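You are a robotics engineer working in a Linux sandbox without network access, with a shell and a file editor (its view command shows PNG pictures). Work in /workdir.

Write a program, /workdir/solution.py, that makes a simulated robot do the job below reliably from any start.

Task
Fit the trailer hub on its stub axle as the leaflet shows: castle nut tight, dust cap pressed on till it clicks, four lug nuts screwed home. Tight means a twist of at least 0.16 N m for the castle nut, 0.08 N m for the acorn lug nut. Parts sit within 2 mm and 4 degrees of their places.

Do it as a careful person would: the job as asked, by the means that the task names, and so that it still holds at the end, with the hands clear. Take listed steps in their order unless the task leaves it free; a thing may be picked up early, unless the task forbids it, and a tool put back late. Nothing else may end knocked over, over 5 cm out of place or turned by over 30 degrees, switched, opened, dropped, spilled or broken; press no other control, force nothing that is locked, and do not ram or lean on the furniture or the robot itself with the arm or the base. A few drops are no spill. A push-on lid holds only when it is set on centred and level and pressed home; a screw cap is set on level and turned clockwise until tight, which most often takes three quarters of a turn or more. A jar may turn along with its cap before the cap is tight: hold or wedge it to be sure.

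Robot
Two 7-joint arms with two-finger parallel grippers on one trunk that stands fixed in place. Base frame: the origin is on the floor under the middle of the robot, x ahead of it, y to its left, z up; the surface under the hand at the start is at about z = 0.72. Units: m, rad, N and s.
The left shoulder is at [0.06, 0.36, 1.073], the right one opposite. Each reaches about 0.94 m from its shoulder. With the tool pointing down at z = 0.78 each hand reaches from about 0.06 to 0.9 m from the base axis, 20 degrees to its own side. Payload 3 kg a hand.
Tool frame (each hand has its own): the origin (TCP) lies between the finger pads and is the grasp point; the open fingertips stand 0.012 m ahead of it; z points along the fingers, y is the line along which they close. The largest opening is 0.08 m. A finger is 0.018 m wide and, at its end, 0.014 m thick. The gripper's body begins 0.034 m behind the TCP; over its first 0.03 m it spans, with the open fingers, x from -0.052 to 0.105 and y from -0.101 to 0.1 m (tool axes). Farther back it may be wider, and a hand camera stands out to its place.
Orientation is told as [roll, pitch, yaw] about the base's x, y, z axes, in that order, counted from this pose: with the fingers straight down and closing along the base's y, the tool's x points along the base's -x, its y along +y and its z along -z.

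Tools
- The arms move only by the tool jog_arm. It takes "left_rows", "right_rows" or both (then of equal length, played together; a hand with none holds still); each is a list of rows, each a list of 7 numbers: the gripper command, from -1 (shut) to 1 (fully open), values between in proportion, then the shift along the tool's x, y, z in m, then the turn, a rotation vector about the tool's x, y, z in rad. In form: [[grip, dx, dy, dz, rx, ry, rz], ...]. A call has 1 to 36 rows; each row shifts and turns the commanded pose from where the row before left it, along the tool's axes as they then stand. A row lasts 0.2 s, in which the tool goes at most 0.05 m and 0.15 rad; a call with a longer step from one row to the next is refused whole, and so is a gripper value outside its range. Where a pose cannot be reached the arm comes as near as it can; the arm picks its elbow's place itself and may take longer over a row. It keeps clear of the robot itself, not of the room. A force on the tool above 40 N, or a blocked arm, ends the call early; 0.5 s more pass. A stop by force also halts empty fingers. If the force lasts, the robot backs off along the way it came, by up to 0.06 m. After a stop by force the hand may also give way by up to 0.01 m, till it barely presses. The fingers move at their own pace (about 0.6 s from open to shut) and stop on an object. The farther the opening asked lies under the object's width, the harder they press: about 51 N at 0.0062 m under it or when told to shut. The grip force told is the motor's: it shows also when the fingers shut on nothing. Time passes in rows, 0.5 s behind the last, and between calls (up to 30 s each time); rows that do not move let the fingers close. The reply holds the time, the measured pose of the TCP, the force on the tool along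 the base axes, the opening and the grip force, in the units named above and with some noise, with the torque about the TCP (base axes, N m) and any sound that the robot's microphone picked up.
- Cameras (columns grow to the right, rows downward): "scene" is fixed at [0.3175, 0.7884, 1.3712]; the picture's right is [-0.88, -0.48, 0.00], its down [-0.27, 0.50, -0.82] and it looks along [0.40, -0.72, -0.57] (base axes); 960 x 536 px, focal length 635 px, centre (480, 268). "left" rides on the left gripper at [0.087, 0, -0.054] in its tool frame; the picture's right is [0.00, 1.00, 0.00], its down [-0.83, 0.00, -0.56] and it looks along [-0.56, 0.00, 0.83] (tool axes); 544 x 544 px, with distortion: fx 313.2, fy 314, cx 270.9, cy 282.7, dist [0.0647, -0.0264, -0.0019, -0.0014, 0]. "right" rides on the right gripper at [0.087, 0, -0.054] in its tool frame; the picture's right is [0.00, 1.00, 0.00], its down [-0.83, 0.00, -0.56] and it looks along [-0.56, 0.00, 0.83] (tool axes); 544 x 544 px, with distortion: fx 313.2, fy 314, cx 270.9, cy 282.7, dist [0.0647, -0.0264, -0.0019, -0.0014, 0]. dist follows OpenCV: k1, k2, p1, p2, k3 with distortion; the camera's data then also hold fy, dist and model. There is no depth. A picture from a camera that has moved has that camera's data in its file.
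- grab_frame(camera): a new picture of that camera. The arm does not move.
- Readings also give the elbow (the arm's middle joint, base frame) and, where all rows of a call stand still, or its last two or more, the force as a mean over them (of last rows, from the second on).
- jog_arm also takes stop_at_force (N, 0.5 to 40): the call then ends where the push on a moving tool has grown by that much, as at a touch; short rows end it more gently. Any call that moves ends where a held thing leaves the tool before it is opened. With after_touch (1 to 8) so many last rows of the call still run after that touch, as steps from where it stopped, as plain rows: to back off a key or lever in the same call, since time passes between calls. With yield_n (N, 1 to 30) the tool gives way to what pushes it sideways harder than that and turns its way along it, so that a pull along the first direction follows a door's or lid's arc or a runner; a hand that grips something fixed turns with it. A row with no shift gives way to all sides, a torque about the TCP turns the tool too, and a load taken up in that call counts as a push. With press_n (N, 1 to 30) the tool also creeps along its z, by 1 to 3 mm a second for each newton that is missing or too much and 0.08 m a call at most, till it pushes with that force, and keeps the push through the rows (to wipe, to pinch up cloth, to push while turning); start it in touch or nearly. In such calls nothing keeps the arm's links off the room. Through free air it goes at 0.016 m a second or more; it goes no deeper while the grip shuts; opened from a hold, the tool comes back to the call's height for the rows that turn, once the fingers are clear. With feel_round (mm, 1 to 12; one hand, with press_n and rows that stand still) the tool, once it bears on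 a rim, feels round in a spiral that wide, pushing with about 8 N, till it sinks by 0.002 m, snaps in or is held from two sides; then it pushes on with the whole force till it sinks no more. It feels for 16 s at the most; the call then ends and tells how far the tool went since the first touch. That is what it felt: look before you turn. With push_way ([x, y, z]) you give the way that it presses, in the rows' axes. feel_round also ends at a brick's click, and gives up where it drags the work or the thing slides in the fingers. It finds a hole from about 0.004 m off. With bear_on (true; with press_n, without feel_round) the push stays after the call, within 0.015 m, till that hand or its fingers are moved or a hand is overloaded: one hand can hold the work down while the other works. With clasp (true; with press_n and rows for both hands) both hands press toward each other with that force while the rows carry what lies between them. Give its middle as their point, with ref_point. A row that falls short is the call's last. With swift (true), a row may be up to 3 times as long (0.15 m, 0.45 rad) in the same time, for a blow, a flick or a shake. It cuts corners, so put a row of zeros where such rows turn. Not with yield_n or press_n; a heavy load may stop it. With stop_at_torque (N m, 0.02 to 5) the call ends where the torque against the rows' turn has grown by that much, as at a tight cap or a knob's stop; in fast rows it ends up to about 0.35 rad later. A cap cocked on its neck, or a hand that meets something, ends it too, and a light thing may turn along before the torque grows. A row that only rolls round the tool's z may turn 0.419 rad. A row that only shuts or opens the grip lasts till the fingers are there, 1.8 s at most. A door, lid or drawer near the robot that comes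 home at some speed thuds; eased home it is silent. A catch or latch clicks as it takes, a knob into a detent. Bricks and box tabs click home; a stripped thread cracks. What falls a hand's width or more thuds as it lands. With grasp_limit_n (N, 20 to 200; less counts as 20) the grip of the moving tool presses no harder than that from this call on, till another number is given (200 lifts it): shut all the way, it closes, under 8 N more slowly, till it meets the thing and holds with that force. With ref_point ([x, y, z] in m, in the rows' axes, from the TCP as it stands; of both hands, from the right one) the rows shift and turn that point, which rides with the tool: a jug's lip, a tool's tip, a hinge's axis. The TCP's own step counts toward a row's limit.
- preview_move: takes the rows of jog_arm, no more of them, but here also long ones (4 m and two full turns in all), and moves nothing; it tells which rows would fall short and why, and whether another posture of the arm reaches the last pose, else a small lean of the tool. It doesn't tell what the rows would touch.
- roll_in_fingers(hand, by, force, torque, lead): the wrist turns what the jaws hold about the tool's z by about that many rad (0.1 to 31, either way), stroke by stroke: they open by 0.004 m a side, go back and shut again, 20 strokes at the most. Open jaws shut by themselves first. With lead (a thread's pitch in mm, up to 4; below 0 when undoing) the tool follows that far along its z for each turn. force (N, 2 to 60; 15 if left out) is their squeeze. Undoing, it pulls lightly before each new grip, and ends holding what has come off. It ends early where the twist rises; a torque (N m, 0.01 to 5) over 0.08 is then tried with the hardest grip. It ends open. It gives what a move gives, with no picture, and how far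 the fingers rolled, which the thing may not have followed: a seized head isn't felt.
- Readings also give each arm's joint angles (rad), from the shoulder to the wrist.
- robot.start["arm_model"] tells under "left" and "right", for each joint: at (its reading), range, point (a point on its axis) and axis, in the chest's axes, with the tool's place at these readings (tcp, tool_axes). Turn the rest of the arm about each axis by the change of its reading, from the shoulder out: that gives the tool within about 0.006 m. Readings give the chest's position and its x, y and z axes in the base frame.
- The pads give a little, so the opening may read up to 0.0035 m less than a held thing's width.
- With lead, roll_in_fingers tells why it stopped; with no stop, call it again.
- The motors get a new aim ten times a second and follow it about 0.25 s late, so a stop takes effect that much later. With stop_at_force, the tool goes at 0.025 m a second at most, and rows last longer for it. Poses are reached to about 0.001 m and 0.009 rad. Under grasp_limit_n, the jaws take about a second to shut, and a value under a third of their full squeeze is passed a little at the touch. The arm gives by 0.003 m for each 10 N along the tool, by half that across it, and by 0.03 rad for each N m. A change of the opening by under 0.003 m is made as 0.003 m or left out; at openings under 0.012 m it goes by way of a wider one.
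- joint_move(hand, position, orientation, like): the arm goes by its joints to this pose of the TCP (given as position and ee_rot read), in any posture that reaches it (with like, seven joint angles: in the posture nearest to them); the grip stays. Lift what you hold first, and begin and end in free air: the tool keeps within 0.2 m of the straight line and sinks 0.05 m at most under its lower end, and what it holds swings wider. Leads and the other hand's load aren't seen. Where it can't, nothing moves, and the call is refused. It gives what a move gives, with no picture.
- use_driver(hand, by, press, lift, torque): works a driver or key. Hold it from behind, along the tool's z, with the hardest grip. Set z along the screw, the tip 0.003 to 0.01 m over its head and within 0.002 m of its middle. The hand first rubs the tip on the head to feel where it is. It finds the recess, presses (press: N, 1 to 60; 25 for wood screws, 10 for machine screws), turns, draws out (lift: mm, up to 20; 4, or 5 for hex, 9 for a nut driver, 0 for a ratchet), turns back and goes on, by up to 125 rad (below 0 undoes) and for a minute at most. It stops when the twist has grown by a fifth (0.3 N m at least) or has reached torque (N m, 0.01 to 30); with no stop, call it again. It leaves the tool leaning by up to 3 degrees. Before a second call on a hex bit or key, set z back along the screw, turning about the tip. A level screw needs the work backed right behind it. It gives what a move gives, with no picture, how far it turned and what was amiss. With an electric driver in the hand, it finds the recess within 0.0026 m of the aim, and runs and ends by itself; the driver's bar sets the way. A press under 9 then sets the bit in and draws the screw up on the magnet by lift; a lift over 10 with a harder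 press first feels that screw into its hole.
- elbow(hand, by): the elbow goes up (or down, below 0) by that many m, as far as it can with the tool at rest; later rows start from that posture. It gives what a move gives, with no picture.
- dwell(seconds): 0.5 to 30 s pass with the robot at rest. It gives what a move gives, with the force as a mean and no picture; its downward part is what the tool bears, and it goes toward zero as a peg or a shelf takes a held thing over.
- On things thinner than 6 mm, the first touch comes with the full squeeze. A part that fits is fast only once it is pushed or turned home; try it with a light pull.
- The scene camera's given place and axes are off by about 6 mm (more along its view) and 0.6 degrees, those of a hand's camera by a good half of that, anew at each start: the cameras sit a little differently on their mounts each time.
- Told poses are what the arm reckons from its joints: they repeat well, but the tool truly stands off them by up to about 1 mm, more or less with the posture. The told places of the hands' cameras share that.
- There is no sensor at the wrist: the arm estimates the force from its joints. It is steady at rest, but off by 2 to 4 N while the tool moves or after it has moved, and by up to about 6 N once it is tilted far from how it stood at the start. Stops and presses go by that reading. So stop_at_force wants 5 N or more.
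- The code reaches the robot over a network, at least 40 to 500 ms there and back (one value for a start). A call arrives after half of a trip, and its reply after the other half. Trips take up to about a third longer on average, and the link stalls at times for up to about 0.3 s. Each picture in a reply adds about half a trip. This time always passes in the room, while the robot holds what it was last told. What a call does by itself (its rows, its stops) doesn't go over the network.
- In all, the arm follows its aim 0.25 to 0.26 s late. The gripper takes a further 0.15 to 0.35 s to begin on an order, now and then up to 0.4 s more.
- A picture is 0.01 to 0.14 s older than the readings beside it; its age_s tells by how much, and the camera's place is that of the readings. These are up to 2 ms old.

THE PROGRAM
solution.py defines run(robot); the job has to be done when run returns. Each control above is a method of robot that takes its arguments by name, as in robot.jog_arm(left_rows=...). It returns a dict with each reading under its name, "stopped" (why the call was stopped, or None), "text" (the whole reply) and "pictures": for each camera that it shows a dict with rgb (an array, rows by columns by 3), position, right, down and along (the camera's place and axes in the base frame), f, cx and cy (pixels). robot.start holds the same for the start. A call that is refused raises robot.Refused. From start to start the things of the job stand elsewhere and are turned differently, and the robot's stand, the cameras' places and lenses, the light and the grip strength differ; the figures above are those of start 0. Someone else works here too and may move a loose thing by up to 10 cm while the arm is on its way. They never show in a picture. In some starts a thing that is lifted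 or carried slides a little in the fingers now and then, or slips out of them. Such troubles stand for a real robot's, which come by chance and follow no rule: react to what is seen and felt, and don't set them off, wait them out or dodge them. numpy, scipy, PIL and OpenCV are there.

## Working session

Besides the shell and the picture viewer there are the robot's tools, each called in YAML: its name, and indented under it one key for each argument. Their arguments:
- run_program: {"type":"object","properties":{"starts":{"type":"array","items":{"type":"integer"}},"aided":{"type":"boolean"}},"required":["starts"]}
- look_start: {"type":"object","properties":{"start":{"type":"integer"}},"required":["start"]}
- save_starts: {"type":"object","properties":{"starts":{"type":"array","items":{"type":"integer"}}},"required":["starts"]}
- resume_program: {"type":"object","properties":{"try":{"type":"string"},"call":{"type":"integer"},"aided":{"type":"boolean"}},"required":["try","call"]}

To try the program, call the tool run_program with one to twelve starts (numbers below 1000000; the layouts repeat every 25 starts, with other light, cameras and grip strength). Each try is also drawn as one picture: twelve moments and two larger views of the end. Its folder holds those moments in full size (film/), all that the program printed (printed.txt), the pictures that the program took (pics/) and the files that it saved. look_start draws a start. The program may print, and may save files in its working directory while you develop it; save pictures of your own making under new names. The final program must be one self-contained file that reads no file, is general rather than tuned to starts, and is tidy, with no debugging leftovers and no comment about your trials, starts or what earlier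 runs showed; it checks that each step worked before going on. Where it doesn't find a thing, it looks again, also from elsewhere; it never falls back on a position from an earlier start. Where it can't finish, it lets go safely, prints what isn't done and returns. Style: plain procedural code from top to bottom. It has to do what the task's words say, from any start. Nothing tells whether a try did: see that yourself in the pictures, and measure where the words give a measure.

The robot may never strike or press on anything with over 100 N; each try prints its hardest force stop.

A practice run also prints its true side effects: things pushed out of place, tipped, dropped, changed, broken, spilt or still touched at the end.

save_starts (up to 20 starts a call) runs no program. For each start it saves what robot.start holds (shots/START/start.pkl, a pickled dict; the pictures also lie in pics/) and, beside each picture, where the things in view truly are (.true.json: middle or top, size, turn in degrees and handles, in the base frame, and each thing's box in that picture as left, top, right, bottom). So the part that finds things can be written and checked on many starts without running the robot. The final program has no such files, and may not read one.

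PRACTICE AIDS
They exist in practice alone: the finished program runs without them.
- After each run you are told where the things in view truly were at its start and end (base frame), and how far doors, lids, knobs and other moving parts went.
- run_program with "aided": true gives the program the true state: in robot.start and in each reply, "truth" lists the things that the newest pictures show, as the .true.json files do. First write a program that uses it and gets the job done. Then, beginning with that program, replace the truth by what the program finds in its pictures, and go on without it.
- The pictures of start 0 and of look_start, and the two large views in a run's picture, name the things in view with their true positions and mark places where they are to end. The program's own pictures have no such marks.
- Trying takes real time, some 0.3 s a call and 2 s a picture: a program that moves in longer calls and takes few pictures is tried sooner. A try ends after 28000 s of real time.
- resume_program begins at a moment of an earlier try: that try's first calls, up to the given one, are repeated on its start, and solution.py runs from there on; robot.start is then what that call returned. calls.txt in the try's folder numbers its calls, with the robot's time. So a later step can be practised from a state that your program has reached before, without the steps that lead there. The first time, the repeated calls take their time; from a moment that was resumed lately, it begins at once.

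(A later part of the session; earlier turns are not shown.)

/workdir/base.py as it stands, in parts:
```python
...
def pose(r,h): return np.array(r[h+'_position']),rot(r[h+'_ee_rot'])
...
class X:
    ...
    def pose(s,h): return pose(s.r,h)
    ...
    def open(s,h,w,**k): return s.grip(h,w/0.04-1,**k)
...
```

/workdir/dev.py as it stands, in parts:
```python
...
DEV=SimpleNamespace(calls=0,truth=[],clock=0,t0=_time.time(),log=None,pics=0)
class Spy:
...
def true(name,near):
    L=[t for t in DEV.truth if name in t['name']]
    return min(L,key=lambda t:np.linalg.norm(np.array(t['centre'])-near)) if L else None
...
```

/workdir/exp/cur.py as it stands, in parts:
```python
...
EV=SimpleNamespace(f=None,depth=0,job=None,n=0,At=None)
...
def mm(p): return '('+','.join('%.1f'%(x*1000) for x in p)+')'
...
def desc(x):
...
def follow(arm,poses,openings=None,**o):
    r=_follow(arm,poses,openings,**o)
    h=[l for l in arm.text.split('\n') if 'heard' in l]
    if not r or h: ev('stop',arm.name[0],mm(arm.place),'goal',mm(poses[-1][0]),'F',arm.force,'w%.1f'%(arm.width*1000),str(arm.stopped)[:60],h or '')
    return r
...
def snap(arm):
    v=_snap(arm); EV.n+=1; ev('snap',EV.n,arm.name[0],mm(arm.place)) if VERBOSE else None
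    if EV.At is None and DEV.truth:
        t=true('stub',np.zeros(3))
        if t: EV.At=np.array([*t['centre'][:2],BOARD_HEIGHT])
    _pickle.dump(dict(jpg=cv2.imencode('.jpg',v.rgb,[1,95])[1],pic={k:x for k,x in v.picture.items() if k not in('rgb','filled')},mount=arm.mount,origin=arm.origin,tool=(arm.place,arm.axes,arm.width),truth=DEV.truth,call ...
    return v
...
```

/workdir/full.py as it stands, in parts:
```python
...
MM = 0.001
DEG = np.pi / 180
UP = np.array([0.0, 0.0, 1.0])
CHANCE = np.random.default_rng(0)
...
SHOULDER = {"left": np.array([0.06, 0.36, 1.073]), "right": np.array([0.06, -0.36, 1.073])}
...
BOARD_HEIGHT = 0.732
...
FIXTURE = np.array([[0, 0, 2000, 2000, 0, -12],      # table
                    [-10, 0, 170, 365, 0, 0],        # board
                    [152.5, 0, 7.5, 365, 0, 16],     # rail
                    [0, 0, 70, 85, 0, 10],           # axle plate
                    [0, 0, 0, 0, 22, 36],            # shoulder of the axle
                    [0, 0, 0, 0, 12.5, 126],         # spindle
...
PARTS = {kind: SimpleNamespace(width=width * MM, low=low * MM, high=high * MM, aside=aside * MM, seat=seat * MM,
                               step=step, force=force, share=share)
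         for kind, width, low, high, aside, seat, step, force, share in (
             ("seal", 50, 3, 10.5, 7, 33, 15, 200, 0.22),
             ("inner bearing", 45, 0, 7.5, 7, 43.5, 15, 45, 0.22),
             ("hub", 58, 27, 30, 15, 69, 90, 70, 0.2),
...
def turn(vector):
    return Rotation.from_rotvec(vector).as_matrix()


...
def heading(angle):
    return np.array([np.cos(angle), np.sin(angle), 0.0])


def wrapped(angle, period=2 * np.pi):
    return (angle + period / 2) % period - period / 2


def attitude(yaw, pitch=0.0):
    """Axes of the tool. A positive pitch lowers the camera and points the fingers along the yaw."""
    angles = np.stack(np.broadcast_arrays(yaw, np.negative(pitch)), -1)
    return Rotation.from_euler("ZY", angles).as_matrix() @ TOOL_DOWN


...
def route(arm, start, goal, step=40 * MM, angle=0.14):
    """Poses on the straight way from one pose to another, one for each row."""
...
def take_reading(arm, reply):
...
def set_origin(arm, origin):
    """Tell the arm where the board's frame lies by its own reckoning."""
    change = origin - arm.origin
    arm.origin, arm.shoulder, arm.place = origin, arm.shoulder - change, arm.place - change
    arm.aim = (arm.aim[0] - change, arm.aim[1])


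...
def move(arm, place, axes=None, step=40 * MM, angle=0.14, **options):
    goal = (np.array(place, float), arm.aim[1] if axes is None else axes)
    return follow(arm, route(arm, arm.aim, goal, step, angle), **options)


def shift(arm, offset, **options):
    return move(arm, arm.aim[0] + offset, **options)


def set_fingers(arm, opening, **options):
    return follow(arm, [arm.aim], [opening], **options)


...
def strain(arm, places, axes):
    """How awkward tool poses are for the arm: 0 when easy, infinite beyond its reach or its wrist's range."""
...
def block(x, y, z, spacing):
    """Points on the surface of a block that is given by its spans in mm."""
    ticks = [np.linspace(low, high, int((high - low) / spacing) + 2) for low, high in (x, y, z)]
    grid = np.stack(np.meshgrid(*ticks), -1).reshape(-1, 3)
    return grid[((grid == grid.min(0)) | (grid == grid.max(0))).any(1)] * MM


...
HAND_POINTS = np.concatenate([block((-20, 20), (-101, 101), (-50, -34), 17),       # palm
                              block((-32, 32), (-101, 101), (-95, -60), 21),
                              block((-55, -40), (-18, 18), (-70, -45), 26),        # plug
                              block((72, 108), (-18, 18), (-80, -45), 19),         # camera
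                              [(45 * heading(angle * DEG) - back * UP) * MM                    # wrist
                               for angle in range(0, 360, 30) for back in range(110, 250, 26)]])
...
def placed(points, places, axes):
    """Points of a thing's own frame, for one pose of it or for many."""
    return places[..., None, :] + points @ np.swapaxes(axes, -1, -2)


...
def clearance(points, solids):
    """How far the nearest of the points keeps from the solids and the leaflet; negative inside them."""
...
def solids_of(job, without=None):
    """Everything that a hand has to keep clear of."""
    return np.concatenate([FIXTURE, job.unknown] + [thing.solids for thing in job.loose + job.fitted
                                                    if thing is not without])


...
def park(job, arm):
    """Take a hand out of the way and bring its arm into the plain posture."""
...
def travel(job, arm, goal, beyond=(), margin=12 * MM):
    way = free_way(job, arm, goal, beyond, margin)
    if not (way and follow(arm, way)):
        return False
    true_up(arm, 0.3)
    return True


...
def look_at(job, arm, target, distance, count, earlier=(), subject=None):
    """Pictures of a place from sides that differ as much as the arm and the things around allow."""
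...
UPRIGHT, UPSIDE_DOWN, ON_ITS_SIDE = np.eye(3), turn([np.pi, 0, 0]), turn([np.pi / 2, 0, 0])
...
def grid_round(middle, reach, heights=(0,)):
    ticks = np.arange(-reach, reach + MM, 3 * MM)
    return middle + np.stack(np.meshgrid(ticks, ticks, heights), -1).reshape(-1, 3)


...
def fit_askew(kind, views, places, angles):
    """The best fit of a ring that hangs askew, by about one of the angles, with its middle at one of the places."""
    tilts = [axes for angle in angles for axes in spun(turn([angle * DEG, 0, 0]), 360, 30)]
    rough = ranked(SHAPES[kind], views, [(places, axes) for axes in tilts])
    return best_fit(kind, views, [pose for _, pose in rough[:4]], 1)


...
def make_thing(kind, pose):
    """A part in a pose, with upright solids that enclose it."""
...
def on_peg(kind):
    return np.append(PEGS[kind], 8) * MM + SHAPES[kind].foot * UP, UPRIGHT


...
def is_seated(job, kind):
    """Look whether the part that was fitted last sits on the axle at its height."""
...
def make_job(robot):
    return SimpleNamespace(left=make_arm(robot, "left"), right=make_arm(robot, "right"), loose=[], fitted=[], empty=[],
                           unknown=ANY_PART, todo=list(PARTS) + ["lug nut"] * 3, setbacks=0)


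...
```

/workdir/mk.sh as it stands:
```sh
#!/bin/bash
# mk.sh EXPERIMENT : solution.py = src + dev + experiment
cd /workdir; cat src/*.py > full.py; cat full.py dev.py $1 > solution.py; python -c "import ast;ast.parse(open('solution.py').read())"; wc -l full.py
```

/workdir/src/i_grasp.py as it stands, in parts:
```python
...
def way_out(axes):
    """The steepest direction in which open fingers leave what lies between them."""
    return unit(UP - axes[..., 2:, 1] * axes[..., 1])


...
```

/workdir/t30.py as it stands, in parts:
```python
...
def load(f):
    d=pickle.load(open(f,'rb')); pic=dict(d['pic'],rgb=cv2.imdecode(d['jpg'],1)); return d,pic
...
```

```bash
cd /workdir; head -22 exp/seal2.py | cut -c1-260; grep -n "^2[23][0-9]" runs/030_start153/calls.txt | tail -8 | cut -c1-120; python - <<'E'
import json,glob
f=sorted(glob.glob('/workdir/shots/0/*.true.json')+glob.glob('/workdir/shots/0/pics/*.true.json'))[0]
d=json.load(open(f)); d=d['things'] if isinstance(d,dict) else d
for t in d: print({k:v for k,v in t.items() if k!='box'})
E
```

```text
def run(robot):
    robot=Spy(robot); job=make_job(robot); arm=job.left; job.unknown=ANY_PART
    def T(name):
        robot.grab_frame(camera='left'); t=true(name,arm.place+arm.origin); return np.array(t['centre'])-arm.origin,t['tilt']
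    move(arm,[0.6,0.25,0.3],attitude(0.)); robot.grab_frame(camera='scene')
    b=true('board',np.zeros(3)); set_origin(arm,np.array([b['centre'][0]+0.01,b['centre'][1],BOARD_HEIGHT])); set_origin(job.right,arm.origin); park(job,job.right)
    peg=on_peg('seal')[0]; A=attitude(-30*DEG); out=[]
    V=[(43,0),(43,60),(47,0),(36,0)]
    def slide():
        p,t=T('seal'); d=(p-arm.place)@arm.axes*1000
        return ('%.0f'%d[2] if abs(d[0])<2.5 else '%.0f/x%.0f'%(d[2],d[0]))+(' t%d'%t if t>4 else '')+' w%.1f'%(arm.width*1000),np.linalg.norm(d)<15
    def go(p,A,**k):
        for _ in range(3):
            if move(arm,p,A,**k) or 'left the tool' not in arm.stopped: break
    res={v:[] for v in V}; N=7
    for i in range(N+1):
        first,tw=V[i%4]; arm.opening=72*MM; A=attitude(-10*DEG); B=attitude((-10-tw)*DEG)
        go(peg+0.043*UP,A); p,t=T('seal')
        for y in (-60,-10,-60,-10):
            if np.linalg.norm(p-peg)<2*MM and t<3 or np.linalg.norm(p-peg)>12*MM: break
            go(peg+0.043*UP,attitude(y*DEG)); go(peg+0.003*UP,None,step=10*MM,stop_at_force=7); set_fingers(arm,49*MM); set_fingers(arm,72*MM); go(peg+0.043*UP,None); p,t=T('seal')
        if np.linalg.norm(p-peg)>3*MM or t>4: print('lost',p,t); break
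232:232 370.1 s grab_frame
233:233 370.5 s preview_move
234:234 374.0 s jog_arm
235:235 374.3 s grab_frame
236:236 375.1 s preview_move
237:237 378.0 s jog_arm
238:238 378.2 s grab_frame
239:239 380.8 s jog_arm
{'name': 'grease seal', 'centre': [0.66, 0.335, 0.743], 'size': [0.05, 0.05, 0.006], 'yaw': -90.0, 'tilt': 0, 'foot_top_z': [0.74, 0.746]}
{'name': 'taper bearing', 'centre': [0.66, 0.415, 0.747], 'size': [0.045, 0.045, 0.014], 'yaw': -90.0, 'tilt': 0, 'foot_top_z': [0.74, 0.754]}
{'name': 'taper bearing', 'centre': [0.66, 0.005, 0.747], 'size': [0.045, 0.045, 0.014], 'yaw': -90.0, 'tilt': 180, 'foot_top_z': [0.74, 0.754]}
{'name': 'alloy trailer hub', 'centre': [0.767, 0.431, 0.77], 'size': [0.101, 0.101, 0.076], 'yaw': 88.0, 'tilt': 0, 'foot_top_z': [0.732, 0.808]}
{'name': 'spindle washer', 'centre': [0.66, -0.075, 0.741], 'size': [0.038, 0.036, 0.003], 'yaw': -90.0, 'tilt': 0, 'foot_top_z': [0.74, 0.743]}
{'name': 'castle nut', 'centre': [0.754, -0.161, 0.739], 'size': [0.035, 0.03, 0.015], 'yaw': -112.0, 'tilt': 0, 'foot_top_z': [0.732, 0.747]}
{'name': 'dust cap', 'centre': [0.833, -0.142, 0.75], 'size': [0.058, 0.058, 0.035], 'yaw': 135.0, 'tilt': 0, 'foot_top_z': [0.732, 0.767]}
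{'name': 'acorn lug nut', 'centre': [0.874, 0.171, 0.742], 'size': [0.024, 0.021, 0.028], 'yaw': 5.0, 'tilt': 90, 'foot_top_z': [0.732, 0.753]}
{'name': 'acorn lug nut', 'centre': [0.746, -0.083, 0.742], 'size': [0.024, 0.021, 0.028], 'yaw': -153.0, 'tilt': 90, 'foot_top_z': [0.732, 0.753]}
{'name': 'acorn lug nut', 'centre': [0.661, 0.181, 0.742], 'size': [0.024, 0.021, 0.028], 'yaw': -85.0, 'tilt': 90, 'foot_top_z': [0.732, 0.753]}
{'name': 'acorn lug nut', 'centre': [0.643, 0.076, 0.742], 'size': [0.024, 0.021, 0.028], 'yaw': 53.0, 'tilt': 90, 'foot_top_z': [0.732, 0.753]}
{'name': 'stub axle', 'centre': [0.765, 0.17, 0.795], 'size': [0.17, 0.14, 0.126], 'yaw': -90.0, 'tilt': 0, 'foot_top_z': [0.732, 0.858]}
{'name': 'trailer hub board', 'centre': [0.755, 0.17, 0.734], 'size': [0.73, 0.34, 0.028], 'yaw': -90.0, 'tilt': 0, 'foot_top_z': [0.72, 0.748]}
```

```bash
cd /workdir; cat > exp/lab.py <<'E'
def lab(robot,ck):
    robot=Spy(robot); EV.f=open('ev.txt','w',buffering=1); _os.makedirs('views',exist_ok=True)
    job,EV.At=_pickle.load(open('/workdir/runs/'+ck,'rb')); job.left.robot=job.right.robot=robot
    for a in (job.left,job.right):
        take_reading(a,robot.dwell(seconds=0.5)); a.aim=(a.place,a.axes); a.opening=a.width
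    EV.job=job
    return job,job.left
def T(name,cam='left'):
    arm=EV.job.left; arm.robot.grab_frame(camera=cam); t=true(name,arm.place+arm.origin); return np.array(t['centre'])-EV.At,t['tilt']
def go(arm,p,A=None,**k):
    for _ in range(3):
        if move(arm,p,A,**k) or 'left the tool' not in arm.stopped: break
E
cat > exp/e40.py <<'E'
def run(robot):
    job,arm=lab(robot,'030_start153/ck_115.pkl'); peg=on_peg('seal')[0]; res={}
    for i in range(16):
        v='ABCD'[i%4]; arm.opening=66*MM
        go(arm,peg+0.06*UP,attitude(-30*DEG)); p,t=T('seal')
        if np.linalg.norm((p-peg)[:2])>15*MM: print('lost',mm(p),t); break
        d=np.arctan2(*(p-peg)[1::-1]); 
        if t<10: v='L'; d=-30*DEG
        yaw=-45*DEG+wrapped(d+(90*DEG if v in 'BD' else 0)+45*DEG,np.pi); A=attitude(yaw); z={'A':14,'B':14,'C':21,'D':15,'L':14}[v]*MM
        if v=='D': A=turn(np.cross(UP,heading(d))*15*DEG)@A
        g=p*[1,1,0]+z*UP
        go(arm,g+0.04*way_out(A),A); go(arm,g,A,step=10*MM,stop_at_force=7); set_fingers(arm,42*MM,grasp_limit_n=200); w=arm.width; gf=DEV.last['left_grip_force']
        go(arm,g+0.04*UP,A,step=15*MM); q,t2=T('seal'); e=(q-arm.place)@arm.axes; ok=np.linalg.norm(e)<0.02
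        print(v,'t%d r%.0f z%.0f'%(t,np.linalg.norm((p-peg)[:2])*1000,(arm.place[2]-0.04)*1000),'w%.1f g%.0f'%(w*1000,gf),'OK' if ok else 'fail',mm(e),t2)
        if ok:
            go(arm,arm.aim[0]-q+peg+8*MM*heading(CHANCE.uniform(-1.5,1.5)+np.pi*(i%2))+(7+t2/4)*MM*UP,None,step=10*MM,stop_at_force=6)
        set_fingers(arm,66*MM); shift(arm,0.04*way_out(arm.aim[1]))
E
cat exp/main.py exp/lab.py exp/e40.py > exp/cur.py; ./mk.sh exp/cur.py
```

```text
1720 full.py
```

resume_program:
  try: "030_start153"
  call: 235
  aided: true

```text
start 153: the program ran to its end; ended at 595 s after 153 calls; force stops 0; side effects: none; picture: runs/031_start153/film.png
truly, at the start (base frame, m): grease seal middle [0.71, 0.285, 0.743], turned -90.0 degrees; taper bearing middle [0.71, 0.365, 0.747], turned -90.0 degrees; taper bearing middle [0.71, -0.045, 0.747], turned -90.0 degrees; alloy trailer hub middle [0.82, 0.289, 0.77], turned -51.0 degrees; spindle washer middle [0.71, -0.125, 0.741], turned -90.0 degrees; castle nut middle [0.641, 0.038, 0.739], turned -123.0 degrees; dust cap middle [0.624, -0.208, 0.747], turned 4.0 degrees; acorn lug nut middle [0.694, 0.111, 0.742], turned 12.0 degrees; acorn lug nut middle [0.907, -0.123, 0.742], turned -75.0 degrees; acorn lug nut middle [0.653, -0.031, 0.742], turned -113.0 degrees; acorn lug nut middle [0.77, -0.23, 0.742], turned 106.0 degrees; stub axle middle [0.815, 0.12, 0.795], turned -90.0 degrees; trailer hub board middle [0.805, 0.12, 0.734], turned -90.0 degrees
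truly, at the end (base frame, m): grease seal middle [0.714, 0.298, 0.744], turned -37.0 degrees; taper bearing middle [0.71, 0.366, 0.747], turned -90.0 degrees; taper bearing middle [0.709, -0.044, 0.747], turned -90.0 degrees; alloy trailer hub middle [0.828, 0.282, 0.77], turned -61.0 degrees; spindle washer middle [0.709, -0.124, 0.741], turned -90.0 degrees; castle nut middle [0.64, 0.039, 0.739], turned -123.0 degrees; dust cap middle [0.623, -0.207, 0.747], turned 4.0 degrees; acorn lug nut middle [0.694, 0.112, 0.742], turned 12.0 degrees; acorn lug nut middle [0.658, 0.171, 0.742], turned -90.0 degrees; acorn lug nut middle [0.652, -0.031, 0.742], turned -113.0 degrees; acorn lug nut middle [0.77, -0.229, 0.742], turned 106.0 degrees; stub axle middle [0.814, 0.121, 0.795], turned -90.0 degrees; trailer hub board middle [0.804, 0.121, 0.734], turned -90.0 degrees
A t23 r10 z14 w47.7 g56 fail (0.9,1.3,41.8) 22
B t22 r8 z13 w42.0 g0 fail (-0.3,-0.2,41.3) 22
C t22 r8 z20 w48.7 g57 fail (1.2,-0.3,48.5) 22
D t22 r7 z15 w42.1 g0 fail (-3.9,7.2,42.5) 22
A t22 r7 z14 w48.7 g57 fail (-0.0,4.4,41.6) 22
B t22 r8 z14 w48.5 g35 fail (1.2,-1.1,41.9) 22
C t22 r8 z20 w48.4 g57 fail (0.3,0.2,48.5) 22
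D t22 r8 z15 w41.8 g1 fail (-0.1,14.4,40.9) 22
A t22 r11 z14 w48.5 g57 fail (-3.4,-1.7,42.2) 22
B t22 r8 z14 w48.7 g40 fail (-2.1,-5.6,40.1) 9
L t9 r3 z14 w41.7 g8 OK (-0.8,1.1,2.1) 8
D t22 r7 z15 w41.6 g0 fail (-4.1,6.8,42.9) 22
A t22 r7 z14 w48.6 g58 fail (1.9,6.3,41.7) 22
B t22 r9 z14 w48.6 g38 fail (-1.2,2.4,41.7) 22
C t22 r11 z20 w42.3 g0 fail (0.1,0.3,48.0) 22
D t22 r11 z15 w42.2 g0 fail (0.6,14.1,40.4) 22
```

```bash
cd /workdir; cat > exp/e40.py <<'E'
def run(robot):
    job,arm=lab(robot,'030_start153/ck_115.pkl'); peg=on_peg('seal')[0]; res={}
    for i,(op,pit) in enumerate([(42,0),(0,0),(46,22),(0,22)]):
        arm.opening=66*MM
        go(arm,peg+0.06*UP,attitude(0*DEG)); p,t=T('seal')
        if np.linalg.norm((p-peg)[:2])>15*MM or t<10: print('lost',mm(p),t); break
        d=np.arctan2(*(p-peg)[1::-1]); A=attitude(d,pit*DEG)
        g=p*[1,1,0]+(14+pit/10)*MM*UP
        go(arm,g+0.04*way_out(A),A); go(arm,g,A,step=10*MM,stop_at_force=7); set_fingers(arm,op*MM,grasp_limit_n=200); L=[]
        for k in (0,2,4,6,9,12,16,25,40):
            if k: go(arm,g+k*MM*UP,A,step=5*MM)
            snap(arm); q,t2=T('seal'); L.append('%d: %s t%d w%.1f g%.0f F%.0f'%(k,mm(q-peg).replace('.0',''),t2,arm.width*1000,DEV.last['left_grip_force'],arm.force[2]))
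        print(op,pit,DEV.calls,' | '.join(L)); e=(q-arm.place)@arm.axes
        if np.linalg.norm(e)<0.02:
            go(arm,arm.aim[0]-q+peg+8*MM*heading(0)+(7+t2/4)*MM*UP,None,step=10*MM,stop_at_force=6)
        set_fingers(arm,66*MM); shift(arm,0.04*way_out(arm.aim[1]))
E
cat exp/main.py exp/lab.py exp/e40.py > exp/cur.py; ./mk.sh exp/cur.py
```

```text
1720 full.py
```

resume_program:
  try: "030_start153"
  call: 235
  aided: true

```text
start 153: the program ran to its end; ended at 502 s after 146 calls; force stops 0; side effects: none; picture: runs/032_start153/film.png
truly, at the start (base frame, m): grease seal middle [0.71, 0.285, 0.743], turned -90.0 degrees; taper bearing middle [0.71, 0.365, 0.747], turned -90.0 degrees; taper bearing middle [0.71, -0.045, 0.747], turned -90.0 degrees; alloy trailer hub middle [0.82, 0.289, 0.77], turned -51.0 degrees; spindle washer middle [0.71, -0.125, 0.741], turned -90.0 degrees; castle nut middle [0.641, 0.038, 0.739], turned -123.0 degrees; dust cap middle [0.624, -0.208, 0.747], turned 4.0 degrees; acorn lug nut middle [0.694, 0.111, 0.742], turned 12.0 degrees; acorn lug nut middle [0.907, -0.123, 0.742], turned -75.0 degrees; acorn lug nut middle [0.653, -0.031, 0.742], turned -113.0 degrees; acorn lug nut middle [0.77, -0.23, 0.742], turned 106.0 degrees; stub axle middle [0.815, 0.12, 0.795], turned -90.0 degrees; trailer hub board middle [0.805, 0.12, 0.734], turned -90.0 degrees
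truly, at the end (base frame, m): grease seal middle [0.716, 0.283, 0.744], turned -42.0 degrees; taper bearing middle [0.706, 0.365, 0.747], turned -90.0 degrees; alloy trailer hub middle [0.817, 0.29, 0.77], turned -51.0 degrees; acorn lug nut middle [0.656, 0.17, 0.742], turned -90.0 degrees; acorn lug nut middle [0.77, -0.229, 0.742], turned 107.0 degrees; stub axle middle [0.812, 0.121, 0.795], turned -90.0 degrees; trailer hub board middle [0.802, 0.121, 0.734], turned -90.0 degrees; trailer hub leaflet middle [1.107, 0.061, 0.853], turned -93.0 degrees
42 0 37 0: (9,1,2) t23 w47.5 g56 F1 | 2: (9,1,4) t23 w47.4 g42 F-2 | 4: (9,-0,4) t22 w43.6 g28 F-2 | 6: (8,1,3) t23 w47.1 g48 F-1 | 9: (9,-0,2) t24 w47.4 g58 F2 | 12: (9,-0,4) t25 w47.3 g58 F-0 | 16: (7,-0,1) t21 w39.9 g0 F-0 | 25: (8,-0,1) t22 w42.9 g0 F0 | 40: (8,-0,1) t22 w42.9 g0 F-2
0 0 70 0: (7,1,2) t22 w47.6 g58 F-1 | 2: (7,1,4) t22 w47.6 g58 F-1 | 4: (7,1,5) t22 w46.4 g58 F-1 | 6: (8,-0,6) t18 w34.7 g19 F2 | 9: (8,-0,6) t18 w29.8 g57 F-4 | 12: (8,-0,6) t18 w29.8 g58 F-10 | 16: (8,-0,6) t18 w29.7 g58 F-18 | 25: (6,1,20) t19 w22.6 g58 F-0 | 40: (7,-0,34) t19 w22.6 g57 F-1
46 22 109 0: (5,1,2) t23 w48.2 g23 F-0 | 2: (5,-0,3) t23 w48.2 g23 F-1 | 4: (5,1,4) t23 w48.1 g18 F-0 | 6: (5,1,4) t23 w47.9 g17 F-0 | 9: (5,-0,3) t23 w47.9 g16 F1 | 12: (5,1,4) t24 w47.7 g16 F-1 | 16: (5,1,6) t24 w45.1 g0 F-1 | 25: (5,1,15) t24 w45.1 g0 F-1 | 40: (5,1,30) t24 w45.1 g0 F-1
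0 22 143 0: (7,1,2) t24 w47.5 g58 F1 | 2: (7,1,3) t24 w47.3 g58 F-0 | 4: (7,1,3) t24 w46.7 g58 F-1 | 6: (7,1,3) t24 w41.8 g31 F-0 | 9: (8,-0,6) t25 w22.6 g58 F2 | 12: (7,1,6) t25 w22.6 g58 F-0 | 16: (7,1,10) t25 w22.6 g58 F-1 | 25: (7,1,19) t25 w22.6 g58 F-2 | 40: (6,1,34) t25 w22.6 g58 F-1
```

```bash
cd /workdir; cat > exp/e41.py <<'E'
def run(robot):
    robot=Spy(robot); job=EV.job=make_job(robot); arm=job.left; EV.f=open('ev.txt','w',buffering=1)
    move(arm,[0.6,0.25,0.3],attitude(0.)); robot.grab_frame(camera='scene')
    b=true('board',np.zeros(3)); EV.At=np.array([b['centre'][0]+0.01,b['centre'][1],BOARD_HEIGHT]); set_origin(arm,EV.At); set_origin(job.right,arm.origin); park(job,job.right)
    A=attitude(-10*DEG); peg=on_peg('seal')[0]
    def st():
        q,t=T('seal'); e=(q-arm.place)@arm.axes*1000
        return '%.0f%s%s w%.0f'%(e[2],'/x%.0f'%e[0] if abs(e[0])>2.5 else '',' t%d'%t if t>4 else '',arm.width*1000),np.linalg.norm(e)<18
    for i in range(12):
        v=i%3+1; arm.opening=66*MM; go(arm,peg+0.06*UP,A); p,t=T('seal'); robot.grab_frame(camera='scene')
        b=np.array(true('board',np.zeros(3))['centre'])+[0.01,0,0]-EV.At; b[2]=0; peg=on_peg('seal')[0]+b
        if np.linalg.norm((p-peg)[:2])>15*MM: print('lost',mm(p),t); break
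        g=p*[1,1,0]+(21 if v==3 else 14)*MM*UP; go(arm,g+0.04*UP,A); go(arm,g,A,step=10*MM,stop_at_force=7)
        if v==2:
            set_fingers(arm,44*MM,grasp_limit_n=200); go(arm,g+7*MM*UP,step=10*MM); set_fingers(arm,33*MM); go(arm,g+15*MM*UP,step=10*MM)
        set_fingers(arm,0,grasp_limit_n=20); go(arm,g+0.04*UP,step=15*MM); s,ok=st(); L=[s]
        if ok:
            if i%2: set_fingers(arm,42*MM)
            else: follow(arm,[arm.aim]*6,[x*MM for x in (26,29.5,33,36.5,40,43)])
            s,ok=st(); L.append(('jump ' if i%2 else 'steps ')+s)
        print('F%d'%v,'t%d'%t,'b'+mm(b[:2]),' > '.join(L))
        if ok:
            q,t2=T('seal'); go(arm,arm.aim[0]-q+peg+(8*MM*heading(-10*DEG) if i in (5,6,7,8) else 0)+(6.5+t2/4)*MM*UP,None,step=10*MM,stop_at_force=6)
        set_fingers(arm,66*MM); shift(arm,0.04*UP)
E
cat exp/main.py exp/lab.py exp/e41.py > exp/cur.py; ./mk.sh exp/cur.py
```

```text
1720 full.py
```

run_program:
  starts: [131,133,141]
  aided: true

```text
start 131: the program ran to its end; ended at 87 s after 76 calls; force stops 0; side effects: none; picture: runs/033_start131/film.png
truly, at the start (base frame, m): grease seal middle [0.66, 0.335, 0.743], turned -90.0 degrees; taper bearing middle [0.66, 0.415, 0.747], turned -90.0 degrees; taper bearing middle [0.66, 0.005, 0.747], turned -90.0 degrees; alloy trailer hub middle [0.783, 0.426, 0.77], turned 167.0 degrees; spindle washer middle [0.66, -0.075, 0.741], turned -90.0 degrees; castle nut middle [0.863, -0.154, 0.739], turned -21.0 degrees; dust cap middle [0.727, -0.087, 0.75], turned 10.0 degrees; acorn lug nut middle [0.897, 0.197, 0.742], turned 124.0 degrees; acorn lug nut middle [0.648, 0.142, 0.742], turned 87.0 degrees; acorn lug nut middle [0.569, 0.006, 0.73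], turned -126.0 degrees; acorn lug nut middle [0.787, -0.186, 0.742], turned 144.0 degrees; stub axle middle [0.765, 0.17, 0.795], turned -90.0 degrees; trailer hub board middle [0.755, 0.17, 0.734], turned -90.0 degrees
truly, at the end (base frame, m): grease seal middle [0.65, 0.315, 0.743], turned -78.0 degrees; taper bearing middle [0.66, 0.415, 0.747], turned -90.0 degrees; taper bearing middle [0.66, 0.005, 0.747], turned -90.0 degrees; alloy trailer hub middle [0.783, 0.426, 0.77], turned 167.0 degrees; spindle washer middle [0.66, -0.075, 0.741], turned -90.0 degrees; acorn lug nut middle [0.897, 0.197, 0.742], turned 124.0 degrees; acorn lug nut middle [0.648, 0.142, 0.742], turned 87.0 degrees; acorn lug nut middle [0.569, 0.006, 0.73], turned -126.0 degrees; stub axle middle [0.765, 0.17, 0.795], turned -90.0 degrees; trailer hub board middle [0.755, 0.17, 0.734], turned -90.0 degrees; trailer hub leaflet middle [1.063, 0.232, 0.853], turned -92.0 degrees
F1 t0 b(0.0,0.0) 13 w34 > steps 43 w43
F2 t0 b(0.0,0.0) 7/x4 t10 w28 > jump 41/x6 t17 w41
F3 t17 b(0.0,0.0) 49 t19 w27
F1 t19 b(0.0,0.0) 14 t19 w32 > jump 42 t22 w42
F2 t21 b(0.0,0.0) 17 t19 w11
lost (-115.0,145.0,11.0) 20

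start 133: the program ran to its end; ended at 161 s after 165 calls; force stops 0; side effects: none; picture: runs/033_start133/film.png
truly, at the start (base frame, m): grease seal middle [0.66, 0.335, 0.743], turned -90.0 degrees; taper bearing middle [0.66, 0.415, 0.747], turned -90.0 degrees; taper bearing middle [0.66, 0.005, 0.747], turned -90.0 degrees; alloy trailer hub middle [0.787, 0.446, 0.77], turned 103.0 degrees; spindle washer middle [0.66, -0.075, 0.741], turned -90.0 degrees; castle nut middle [0.895, -0.11, 0.739], turned -85.0 degrees; dust cap middle [0.622, 0.142, 0.75], turned -8.0 degrees; acorn lug nut middle [0.69, -0.212, 0.73], turned -129.0 degrees; acorn lug nut middle [0.845, -0.223, 0.73], turned -74.0 degrees; acorn lug nut middle [0.611, -0.046, 0.742], turned -136.0 degrees; acorn lug nut middle [0.871, 0.281, 0.742], turned 151.0 degrees
truly, at the end (base frame, m): grease seal middle [0.652, 0.333, 0.744], turned -76.0 degrees; taper bearing middle [0.66, 0.415, 0.747], turned -90.0 degrees; taper bearing middle [0.66, 0.005, 0.747], turned -90.0 degrees; alloy trailer hub middle [0.787, 0.446, 0.77], turned 103.0 degrees; spindle washer middle [0.66, -0.075, 0.741], turned -90.0 degrees; castle nut middle [0.895, -0.11, 0.739], turned -85.0 degrees; dust cap middle [0.622, 0.142, 0.75], turned -8.0 degrees; acorn lug nut middle [0.69, -0.212, 0.73], turned -129.0 degrees; acorn lug nut middle [0.845, -0.223, 0.73], turned -74.0 degrees; acorn lug nut middle [0.611, -0.047, 0.742], turned -136.0 degrees; acorn lug nut middle [0.87, 0.281, 0.742], turned 151.0 degrees; stub axle middle [0.765, 0.17, 0.795], turned -90.0 degrees; trailer hub board middle [0.755, 0.17, 0.734], turned -90.0 degrees
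F1 t0 b(0.0,0.0) 11 w27 > steps 43 w43
F2 t0 b(0.0,0.0) 6 w26 > jump 43 w42
F3 t0 b(0.0,0.0) 50 w15
F1 t0 b(0.0,0.0) 12 w28 > jump 43 w42
F2 t0 b(0.0,0.0) 5 w26 > steps 43 w43
F3 t0 b(0.0,0.0) 50 w15
F1 t0 b(0.0,0.0) 10 w27 > steps 43 w43
F2 t0 b(0.0,0.0) 7 w26 > jump 43 w42
F3 t0 b(0.0,0.0) 50 w16
F1 t0 b(0.0,0.0) 13 w28 > jump 43 w42
F2 t0 b(0.0,0.0) 13 w26 > steps 43 w43
F3 t0 b(0.0,0.0) 48/x9 t22 w19

start 141: the program ran to its end; ended at 246 s after 163 calls; force stops 0; side effects: none; picture: runs/033_start141/film.png
truly, at the start (base frame, m): grease seal middle [0.66, 0.285, 0.743], turned -90.0 degrees; taper bearing middle [0.66, 0.365, 0.747], turned -90.0 degrees; taper bearing middle [0.66, -0.045, 0.747], turned -90.0 degrees; alloy trailer hub middle [0.786, 0.431, 0.77], turned 62.0 degrees; spindle washer middle [0.66, -0.125, 0.741], turned -90.0 degrees; castle nut middle [0.837, -0.197, 0.739], turned 51.0 degrees; dust cap middle [0.589, -0.058, 0.75], turned -102.0 degrees; acorn lug nut middle [0.63, 0.157, 0.742], turned 49.0 degrees; acorn lug nut middle [0.627, 0.01, 0.742], turned 28.0 degrees; acorn lug nut middle [0.896, 0.252, 0.742], turned -50.0 degrees; acorn lug nut middle [0.766, 0.004, 0.742], turned -87.0 degrees; stub axle middle [0.765, 0.12, 0.795], turned -90.0 degrees; trailer hub board middle [0.755, 0.12, 0.734], turned -90.0 degrees
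truly, at the end (base frame, m): grease seal middle [0.66, 0.285, 0.743], turned -91.0 degrees; taper bearing middle [0.66, 0.365, 0.747], turned -90.0 degrees; taper bearing middle [0.66, -0.045, 0.747], turned -90.0 degrees; alloy trailer hub middle [0.786, 0.431, 0.77], turned 62.0 degrees; spindle washer middle [0.66, -0.125, 0.741], turned -90.0 degrees; castle nut middle [0.837, -0.197, 0.739], turned 51.0 degrees; dust cap middle [0.589, -0.058, 0.75], turned -102.0 degrees; acorn lug nut middle [0.63, 0.157, 0.742], turned 49.0 degrees; acorn lug nut middle [0.627, 0.01, 0.742], turned 28.0 degrees; acorn lug nut middle [0.896, 0.252, 0.742], turned -50.0 degrees; acorn lug nut middle [0.766, 0.004, 0.742], turned -87.0 degrees; stub axle middle [0.765, 0.12, 0.795], turned -90.0 degrees; trailer hub board middle [0.755, 0.12, 0.734], turned -90.0 degrees
F1 t0 b(0.0,0.0) 11 w29 > steps 43 w43
F2 t0 b(0.0,0.0) 6 w27 > jump 43 w42
F3 t0 b(0.0,0.0) 50 w3
F1 t0 b(0.0,0.0) 10 w29 > jump 43 w42
F2 t0 b(0.0,0.0) 5 w27 > steps 43 w43
F3 t0 b(0.0,0.0) 50 w0
F1 t0 b(0.0,0.0) 12 w29 > steps 43 w43
F2 t0 b(0.0,0.0) 9 t5 w26 > jump 43 w42
F3 t0 b(0.0,0.0) 50 w9
F1 t0 b(0.0,0.0) 43 w0
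F2 t0 b(0.0,0.0) 7 w26 > steps 43 w43
F3 t0 b(0.0,0.0) 51 w9
```

```bash
cd /workdir; cat > t32.py <<'E'
from full import *
solids=np.concatenate([FIXTURE[:5],np.array([[0,0,0,0,12.5,112],[0,0,0,0,9.3,126]])*MM])
H=np.concatenate([block((-20, 20), (-101, 101), (-50, -34), 4),block((-32, 32), (-101, 101), (-95, -60), 4),block((-55, -40), (-18, 18), (-70, -45), 4),block((72, 108), (-18, 18), (-80, -45), 4),HAND_POINTS])
for pitch in (-40,-45,-50,-55,-60,-65,-70):
    row=[]
    for d,z in ((3,40),(6,40),(9,40),(3,44),(6,44),(9,44),(6,48),(9,48),(12,44)):
        A=attitude(np.pi,pitch*DEG); p=np.array([-d,0,z])*MM
        row.append('%d,%d:%5.1f'%(d,z,1000*clearance(placed(H,p,A),solids)))
    print(pitch,' '.join(row))
for ax,ay in ((0.765,0.17),(0.815,0.12),(0.815,0.02),(0.765,0.02),(0.815,0.17)):
    arm=SimpleNamespace(name='left',shoulder=SHOULDER['left']-[ax,ay,BOARD_HEIGHT])
    print(ax,ay,[ (y,round(float(strain(arm,np.array([[0,0,0.044]]),attitude(np.array([y*DEG]),-55*DEG))[0]),1)) for y in range(60,300,20)])
E
python t32.py; grep -h "stub axle" -o runs/030*/printed.txt | head -1; python - <<'E'
import json,glob
s=set()
for i in range(25):
    for f in glob.glob(f'/workdir/shots/{i}/**/*.true.json',recursive=True):
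        d=json.load(open(f)); d=d['things'] if isinstance(d,dict) else d
        for t in d:
            if 'stub' in t['name']: s.add(tuple(t['centre'][:2]))
print(sorted(s))
E
```

```text
-40 3,40: -3.0 6,40:  0.0 9,40:  3.0 3,44: -3.0 6,44:  0.0 9,44:  3.0 6,48:  0.0 9,48:  3.0 12,44:  3.0
-45 3,40:  0.4 6,40:  1.0 9,40: -0.5 3,44:  0.4 6,44:  3.4 9,44:  1.1 6,48:  3.4 9,48:  4.8 12,44:  0.7
-50 3,40: -0.5 6,40: -1.9 9,40: -1.9 3,44:  2.1 6,44:  2.1 9,44:  2.1 6,48:  6.1 9,48:  6.1 12,44:  2.1
-55 3,40: -1.2 6,40: -1.2 9,40: -1.2 3,44:  2.8 6,44:  2.8 9,44:  2.8 6,48:  6.8 9,48:  6.8 12,44:  2.8
-60 3,40: -1.1 6,40: -0.3 9,40:  2.2 3,44:  2.9 6,44:  2.9 9,44:  3.9 6,48:  6.9 9,48:  7.4 12,44:  6.3
-65 3,40: -0.8 6,40:  0.0 9,40:  2.9 3,44:  3.2 6,44:  3.2 9,44:  4.4 6,48:  7.2 9,48:  7.8 12,44:  6.8
-70 3,40: -5.9 6,40: -2.9 9,40: -1.2 3,44: -2.3 6,44: -2.3 9,44:  0.1 6,48:  1.7 9,48:  1.7 12,44:  2.2
0.765 0.17 [(60, inf), (80, 0.7), (100, inf), (120, inf), (140, inf), (160, 0.7), (180, 0.0), (200, 0.0), (220, 0.0), (240, 0.0), (260, 0.3), (280, inf)]
0.815 0.12 [(60, inf), (80, inf), (100, inf), (120, inf), (140, inf), (160, 0.6), (180, 0.0), (200, 0.0), (220, 0.0), (240, 0.6), (260, inf), (280, inf)]
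0.815 0.02 [(60, inf), (80, inf), (100, inf), (120, inf), (140, 1.1), (160, 0.5), (180, 0.0), (200, 0.0), (220, 0.6), (240, inf), (260, inf), (280, inf)]
0.765 0.02 [(60, inf), (80, 1.0), (100, inf), (120, inf), (140, 1.0), (160, 0.3), (180, 0.0), (200, 0.0), (220, 0.0), (240, inf), (260, inf), (280, inf)]
0.815 0.17 [(60, inf), (80, inf), (100, inf), (120, inf), (140, inf), (160, 0.7), (180, 0.0), (200, 0.0), (220, 0.0), (240, 0.0), (260, inf), (280, inf)]
[(0.765, 0.02), (0.765, 0.07), (0.765, 0.12), (0.765, 0.17), (0.815, 0.12)]
```

```bash
cd /workdir; cat > exp/e42.py <<'E'
def centre_seal(job, arm, yaw):
    views = look_at(job, arm, PARTS["seal"].seat * UP, 0.165, 3, subject=job.fitted[-1])
    fit = fit_askew("seal", views, grid_round(37 * MM * UP, 3 * MM), (5, 12)); aside = fit.pose[0] * [1, 1, 0]
    print(desc(fit), end=' ')
    axes, arm.opening = attitude(yaw, -60 * DEG), 66 * MM
    grip = 44 * MM * UP + 8 * MM * heading(yaw)
    hover = (grip + 50 * MM * (heading(yaw) + UP), axes)
    print('room %.1f'%(1000*clearance(placed(HAND_POINTS, grip, axes), solids_of(job, job.fitted[-1]))), end=' ')
    if not travel(job, arm, hover, route(arm, hover, (grip, axes), 10 * MM), 4 * MM):
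        return False
    move(arm, grip + aside, step=10 * MM, stop_at_force=7); print(mm(arm.place-grip-aside),arm.stopped[:30],T('seal'))
    set_fingers(arm, 48 * MM); print('closed',arm.width,T('seal'))
    move(arm, grip, step=2 * MM, stop_at_force=7); print('centred',arm.force,T('seal'))
    shift(arm, -2 * MM * UP, step=2 * MM, stop_at_force=7); print('down',arm.force,T('seal'))
    set_fingers(arm, 66 * MM); print('open',T('seal'))
    return move(arm, hover[0], step=15 * MM)
def run(robot):
    job,arm=lab(robot,CK); job.loose=[t for t in job.loose if t.kind!='seal']; job.fitted.append(make_thing('seal',(33*MM*UP,UPRIGHT)))
    for yaw in (200,180,220):
        print(centre_seal(job,arm,yaw*DEG),T('seal'))
        if is_seated(job,'seal'): print('seated'); break
E
ls runs/030_start151/*.pkl runs/030_start159/*.pkl; cat exp/main.py exp/lab.py exp/e42.py > exp/cur.py; echo "CK='030_start159/ck_93.pkl'" >> exp/cur.py; ./mk.sh exp/cur.py
```

```text
runs/030_start151/ck_337.pkl
runs/030_start159/ck_93.pkl
1720 full.py
```

resume_program:
  try: "030_start159"
  call: 136
  aided: true

```text
start 159: the program ran to its end; ended at 268 s after 31 calls; force stops 0; side effects: none; picture: runs/034_start159/film.png
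truly, at the start (base frame, m): grease seal middle [0.66, 0.185, 0.743], turned -90.0 degrees; taper bearing middle [0.66, 0.265, 0.747], turned -90.0 degrees; taper bearing middle [0.66, -0.145, 0.747], turned -90.0 degrees; alloy trailer hub middle [0.779, 0.177, 0.77], turned 84.0 degrees; spindle washer middle [0.66, -0.225, 0.741], turned -90.0 degrees; castle nut middle [0.598, -0.182, 0.739], turned -47.0 degrees; dust cap middle [0.606, -0.307, 0.75], turned -105.0 degrees; acorn lug nut middle [0.82, -0.116, 0.742], turned -101.0 degrees; acorn lug nut middle [0.71, -0.108, 0.742], turned -168.0 degrees; acorn lug nut middle [0.852, -0.314, 0.742], turned 31.0 degrees; acorn lug nut middle [0.858, -0.209, 0.742], turned -54.0 degrees; stub axle middle [0.765, 0.02, 0.795], turned -90.0 degrees; trailer hub board middle [0.755, 0.02, 0.734], turned -90.0 degrees
truly, at the end (base frame, m): grease seal middle [0.765, 0.019, 0.765], turned -60.0 degrees; taper bearing middle [0.66, 0.265, 0.747], turned -90.0 degrees; taper bearing middle [0.66, -0.145, 0.747], turned -90.0 degrees; alloy trailer hub middle [0.779, 0.177, 0.77], turned 84.0 degrees; acorn lug nut middle [0.82, -0.116, 0.742], turned -101.0 degrees; acorn lug nut middle [0.71, -0.108, 0.742], turned -168.0 degrees; acorn lug nut middle [0.852, -0.314, 0.742], turned 31.0 degrees; acorn lug nut middle [0.858, -0.209, 0.742], turned -54.0 degrees; stub axle middle [0.765, 0.02, 0.795], turned -90.0 degrees; trailer hub board middle [0.755, 0.02, 0.734], turned -90.0 degrees; trailer hub leaflet middle [1.081, 0.072, 0.853], turned -83.0 degrees
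fit[(0.0,2.1,36.8) tilt10 dir90 sh0.36 sc680] room 2.9 (-0.2,0.4,0.3)  (array([0.   , 0.002, 0.037]), 10)
closed 0.0477 (array([0.   , 0.002, 0.037]), 10)
centred [ 0.8 -0.1 -0.4] (array([0.   , 0.   , 0.037]), 10)
down [0.  0.3 3. ] (array([0.   , 0.   , 0.037]), 10)
open (array([ 0.   , -0.001,  0.033]), 0)
True (array([ 0.   , -0.001,  0.033]), 0)
seated
```

```bash
cd /workdir; cat > exp/e41.py <<'E'
def run(robot):
    robot=Spy(robot); job=EV.job=make_job(robot); arm=job.left; EV.f=open('ev.txt','w',buffering=1); _os.makedirs('views',exist_ok=True)
    move(arm,[0.6,0.25,0.3],attitude(0.)); robot.grab_frame(camera='scene')
    b=true('board',np.zeros(3)); EV.At=np.array([b['centre'][0]+0.01,b['centre'][1],BOARD_HEIGHT]); set_origin(arm,EV.At); set_origin(job.right,arm.origin); park(job,job.right)
    A=attitude(-10*DEG); peg=on_peg('seal')[0]
    def st():
        q,t=T('seal'); e=(q-arm.place)@arm.axes*1000
        return '%.0f%s%s w%.0f g%.0f'%(e[2],'/x%.0f'%e[0] if abs(e[0])>2.5 else '',' t%d'%t if t>4 else '',arm.width*1000,DEV.last['left_grip_force']),np.linalg.norm(e)<18
    for i in range(14):
        w=(34,38)[i%2]*MM; arm.opening=66*MM; go(arm,peg+0.06*UP,A); p,t=T('seal')
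        if np.linalg.norm((p-peg)[:2])>15*MM: print('lost',mm(p),t); break
        g=p*[1,1,0]+14*MM*UP; go(arm,g+0.04*UP,A); go(arm,g,A,step=10*MM,stop_at_force=7)
        set_fingers(arm,44*MM,grasp_limit_n=200); go(arm,g+7*MM*UP,step=10*MM); set_fingers(arm,w); go(arm,g+0.04*UP,step=15*MM); s,ok=st(); L=[s]
        if ok and i<2: snap(arm)
        if ok and t<5:
            q,t2=T('seal'); d=arm.aim[0]-q; go(arm,peg+0.14*UP,step=30*MM); go(arm,0.141*UP+d,step=30*MM); s,ok=st(); L.append(s)
            if not ok: print('lost in carry',L); break
            if i>=10 or i in (2,3):
                go(arm,0.119*UP+d,step=10*MM,stop_at_force=6); s,ok=st(); L.append('thread '+s); go(arm,0.141*UP+d,step=10*MM);  s,ok=st(); L.append(s)
                if not ok: print('lost on thread',L); break
            go(arm,peg+0.14*UP,step=30*MM); go(arm,peg+0.04*UP,step=30*MM); s,ok=st()
        print(w,'t%d'%t,' > '.join(L))
        if ok:
            q,t2=T('seal'); go(arm,arm.aim[0]-q+peg+(6.5+t2/4)*MM*UP,None,step=10*MM,stop_at_force=6)
        set_fingers(arm,66*MM); shift(arm,0.04*UP)
E
cat exp/main.py exp/lab.py exp/e41.py > exp/cur.py; ./mk.sh exp/cur.py
```

```text
1720 full.py
```

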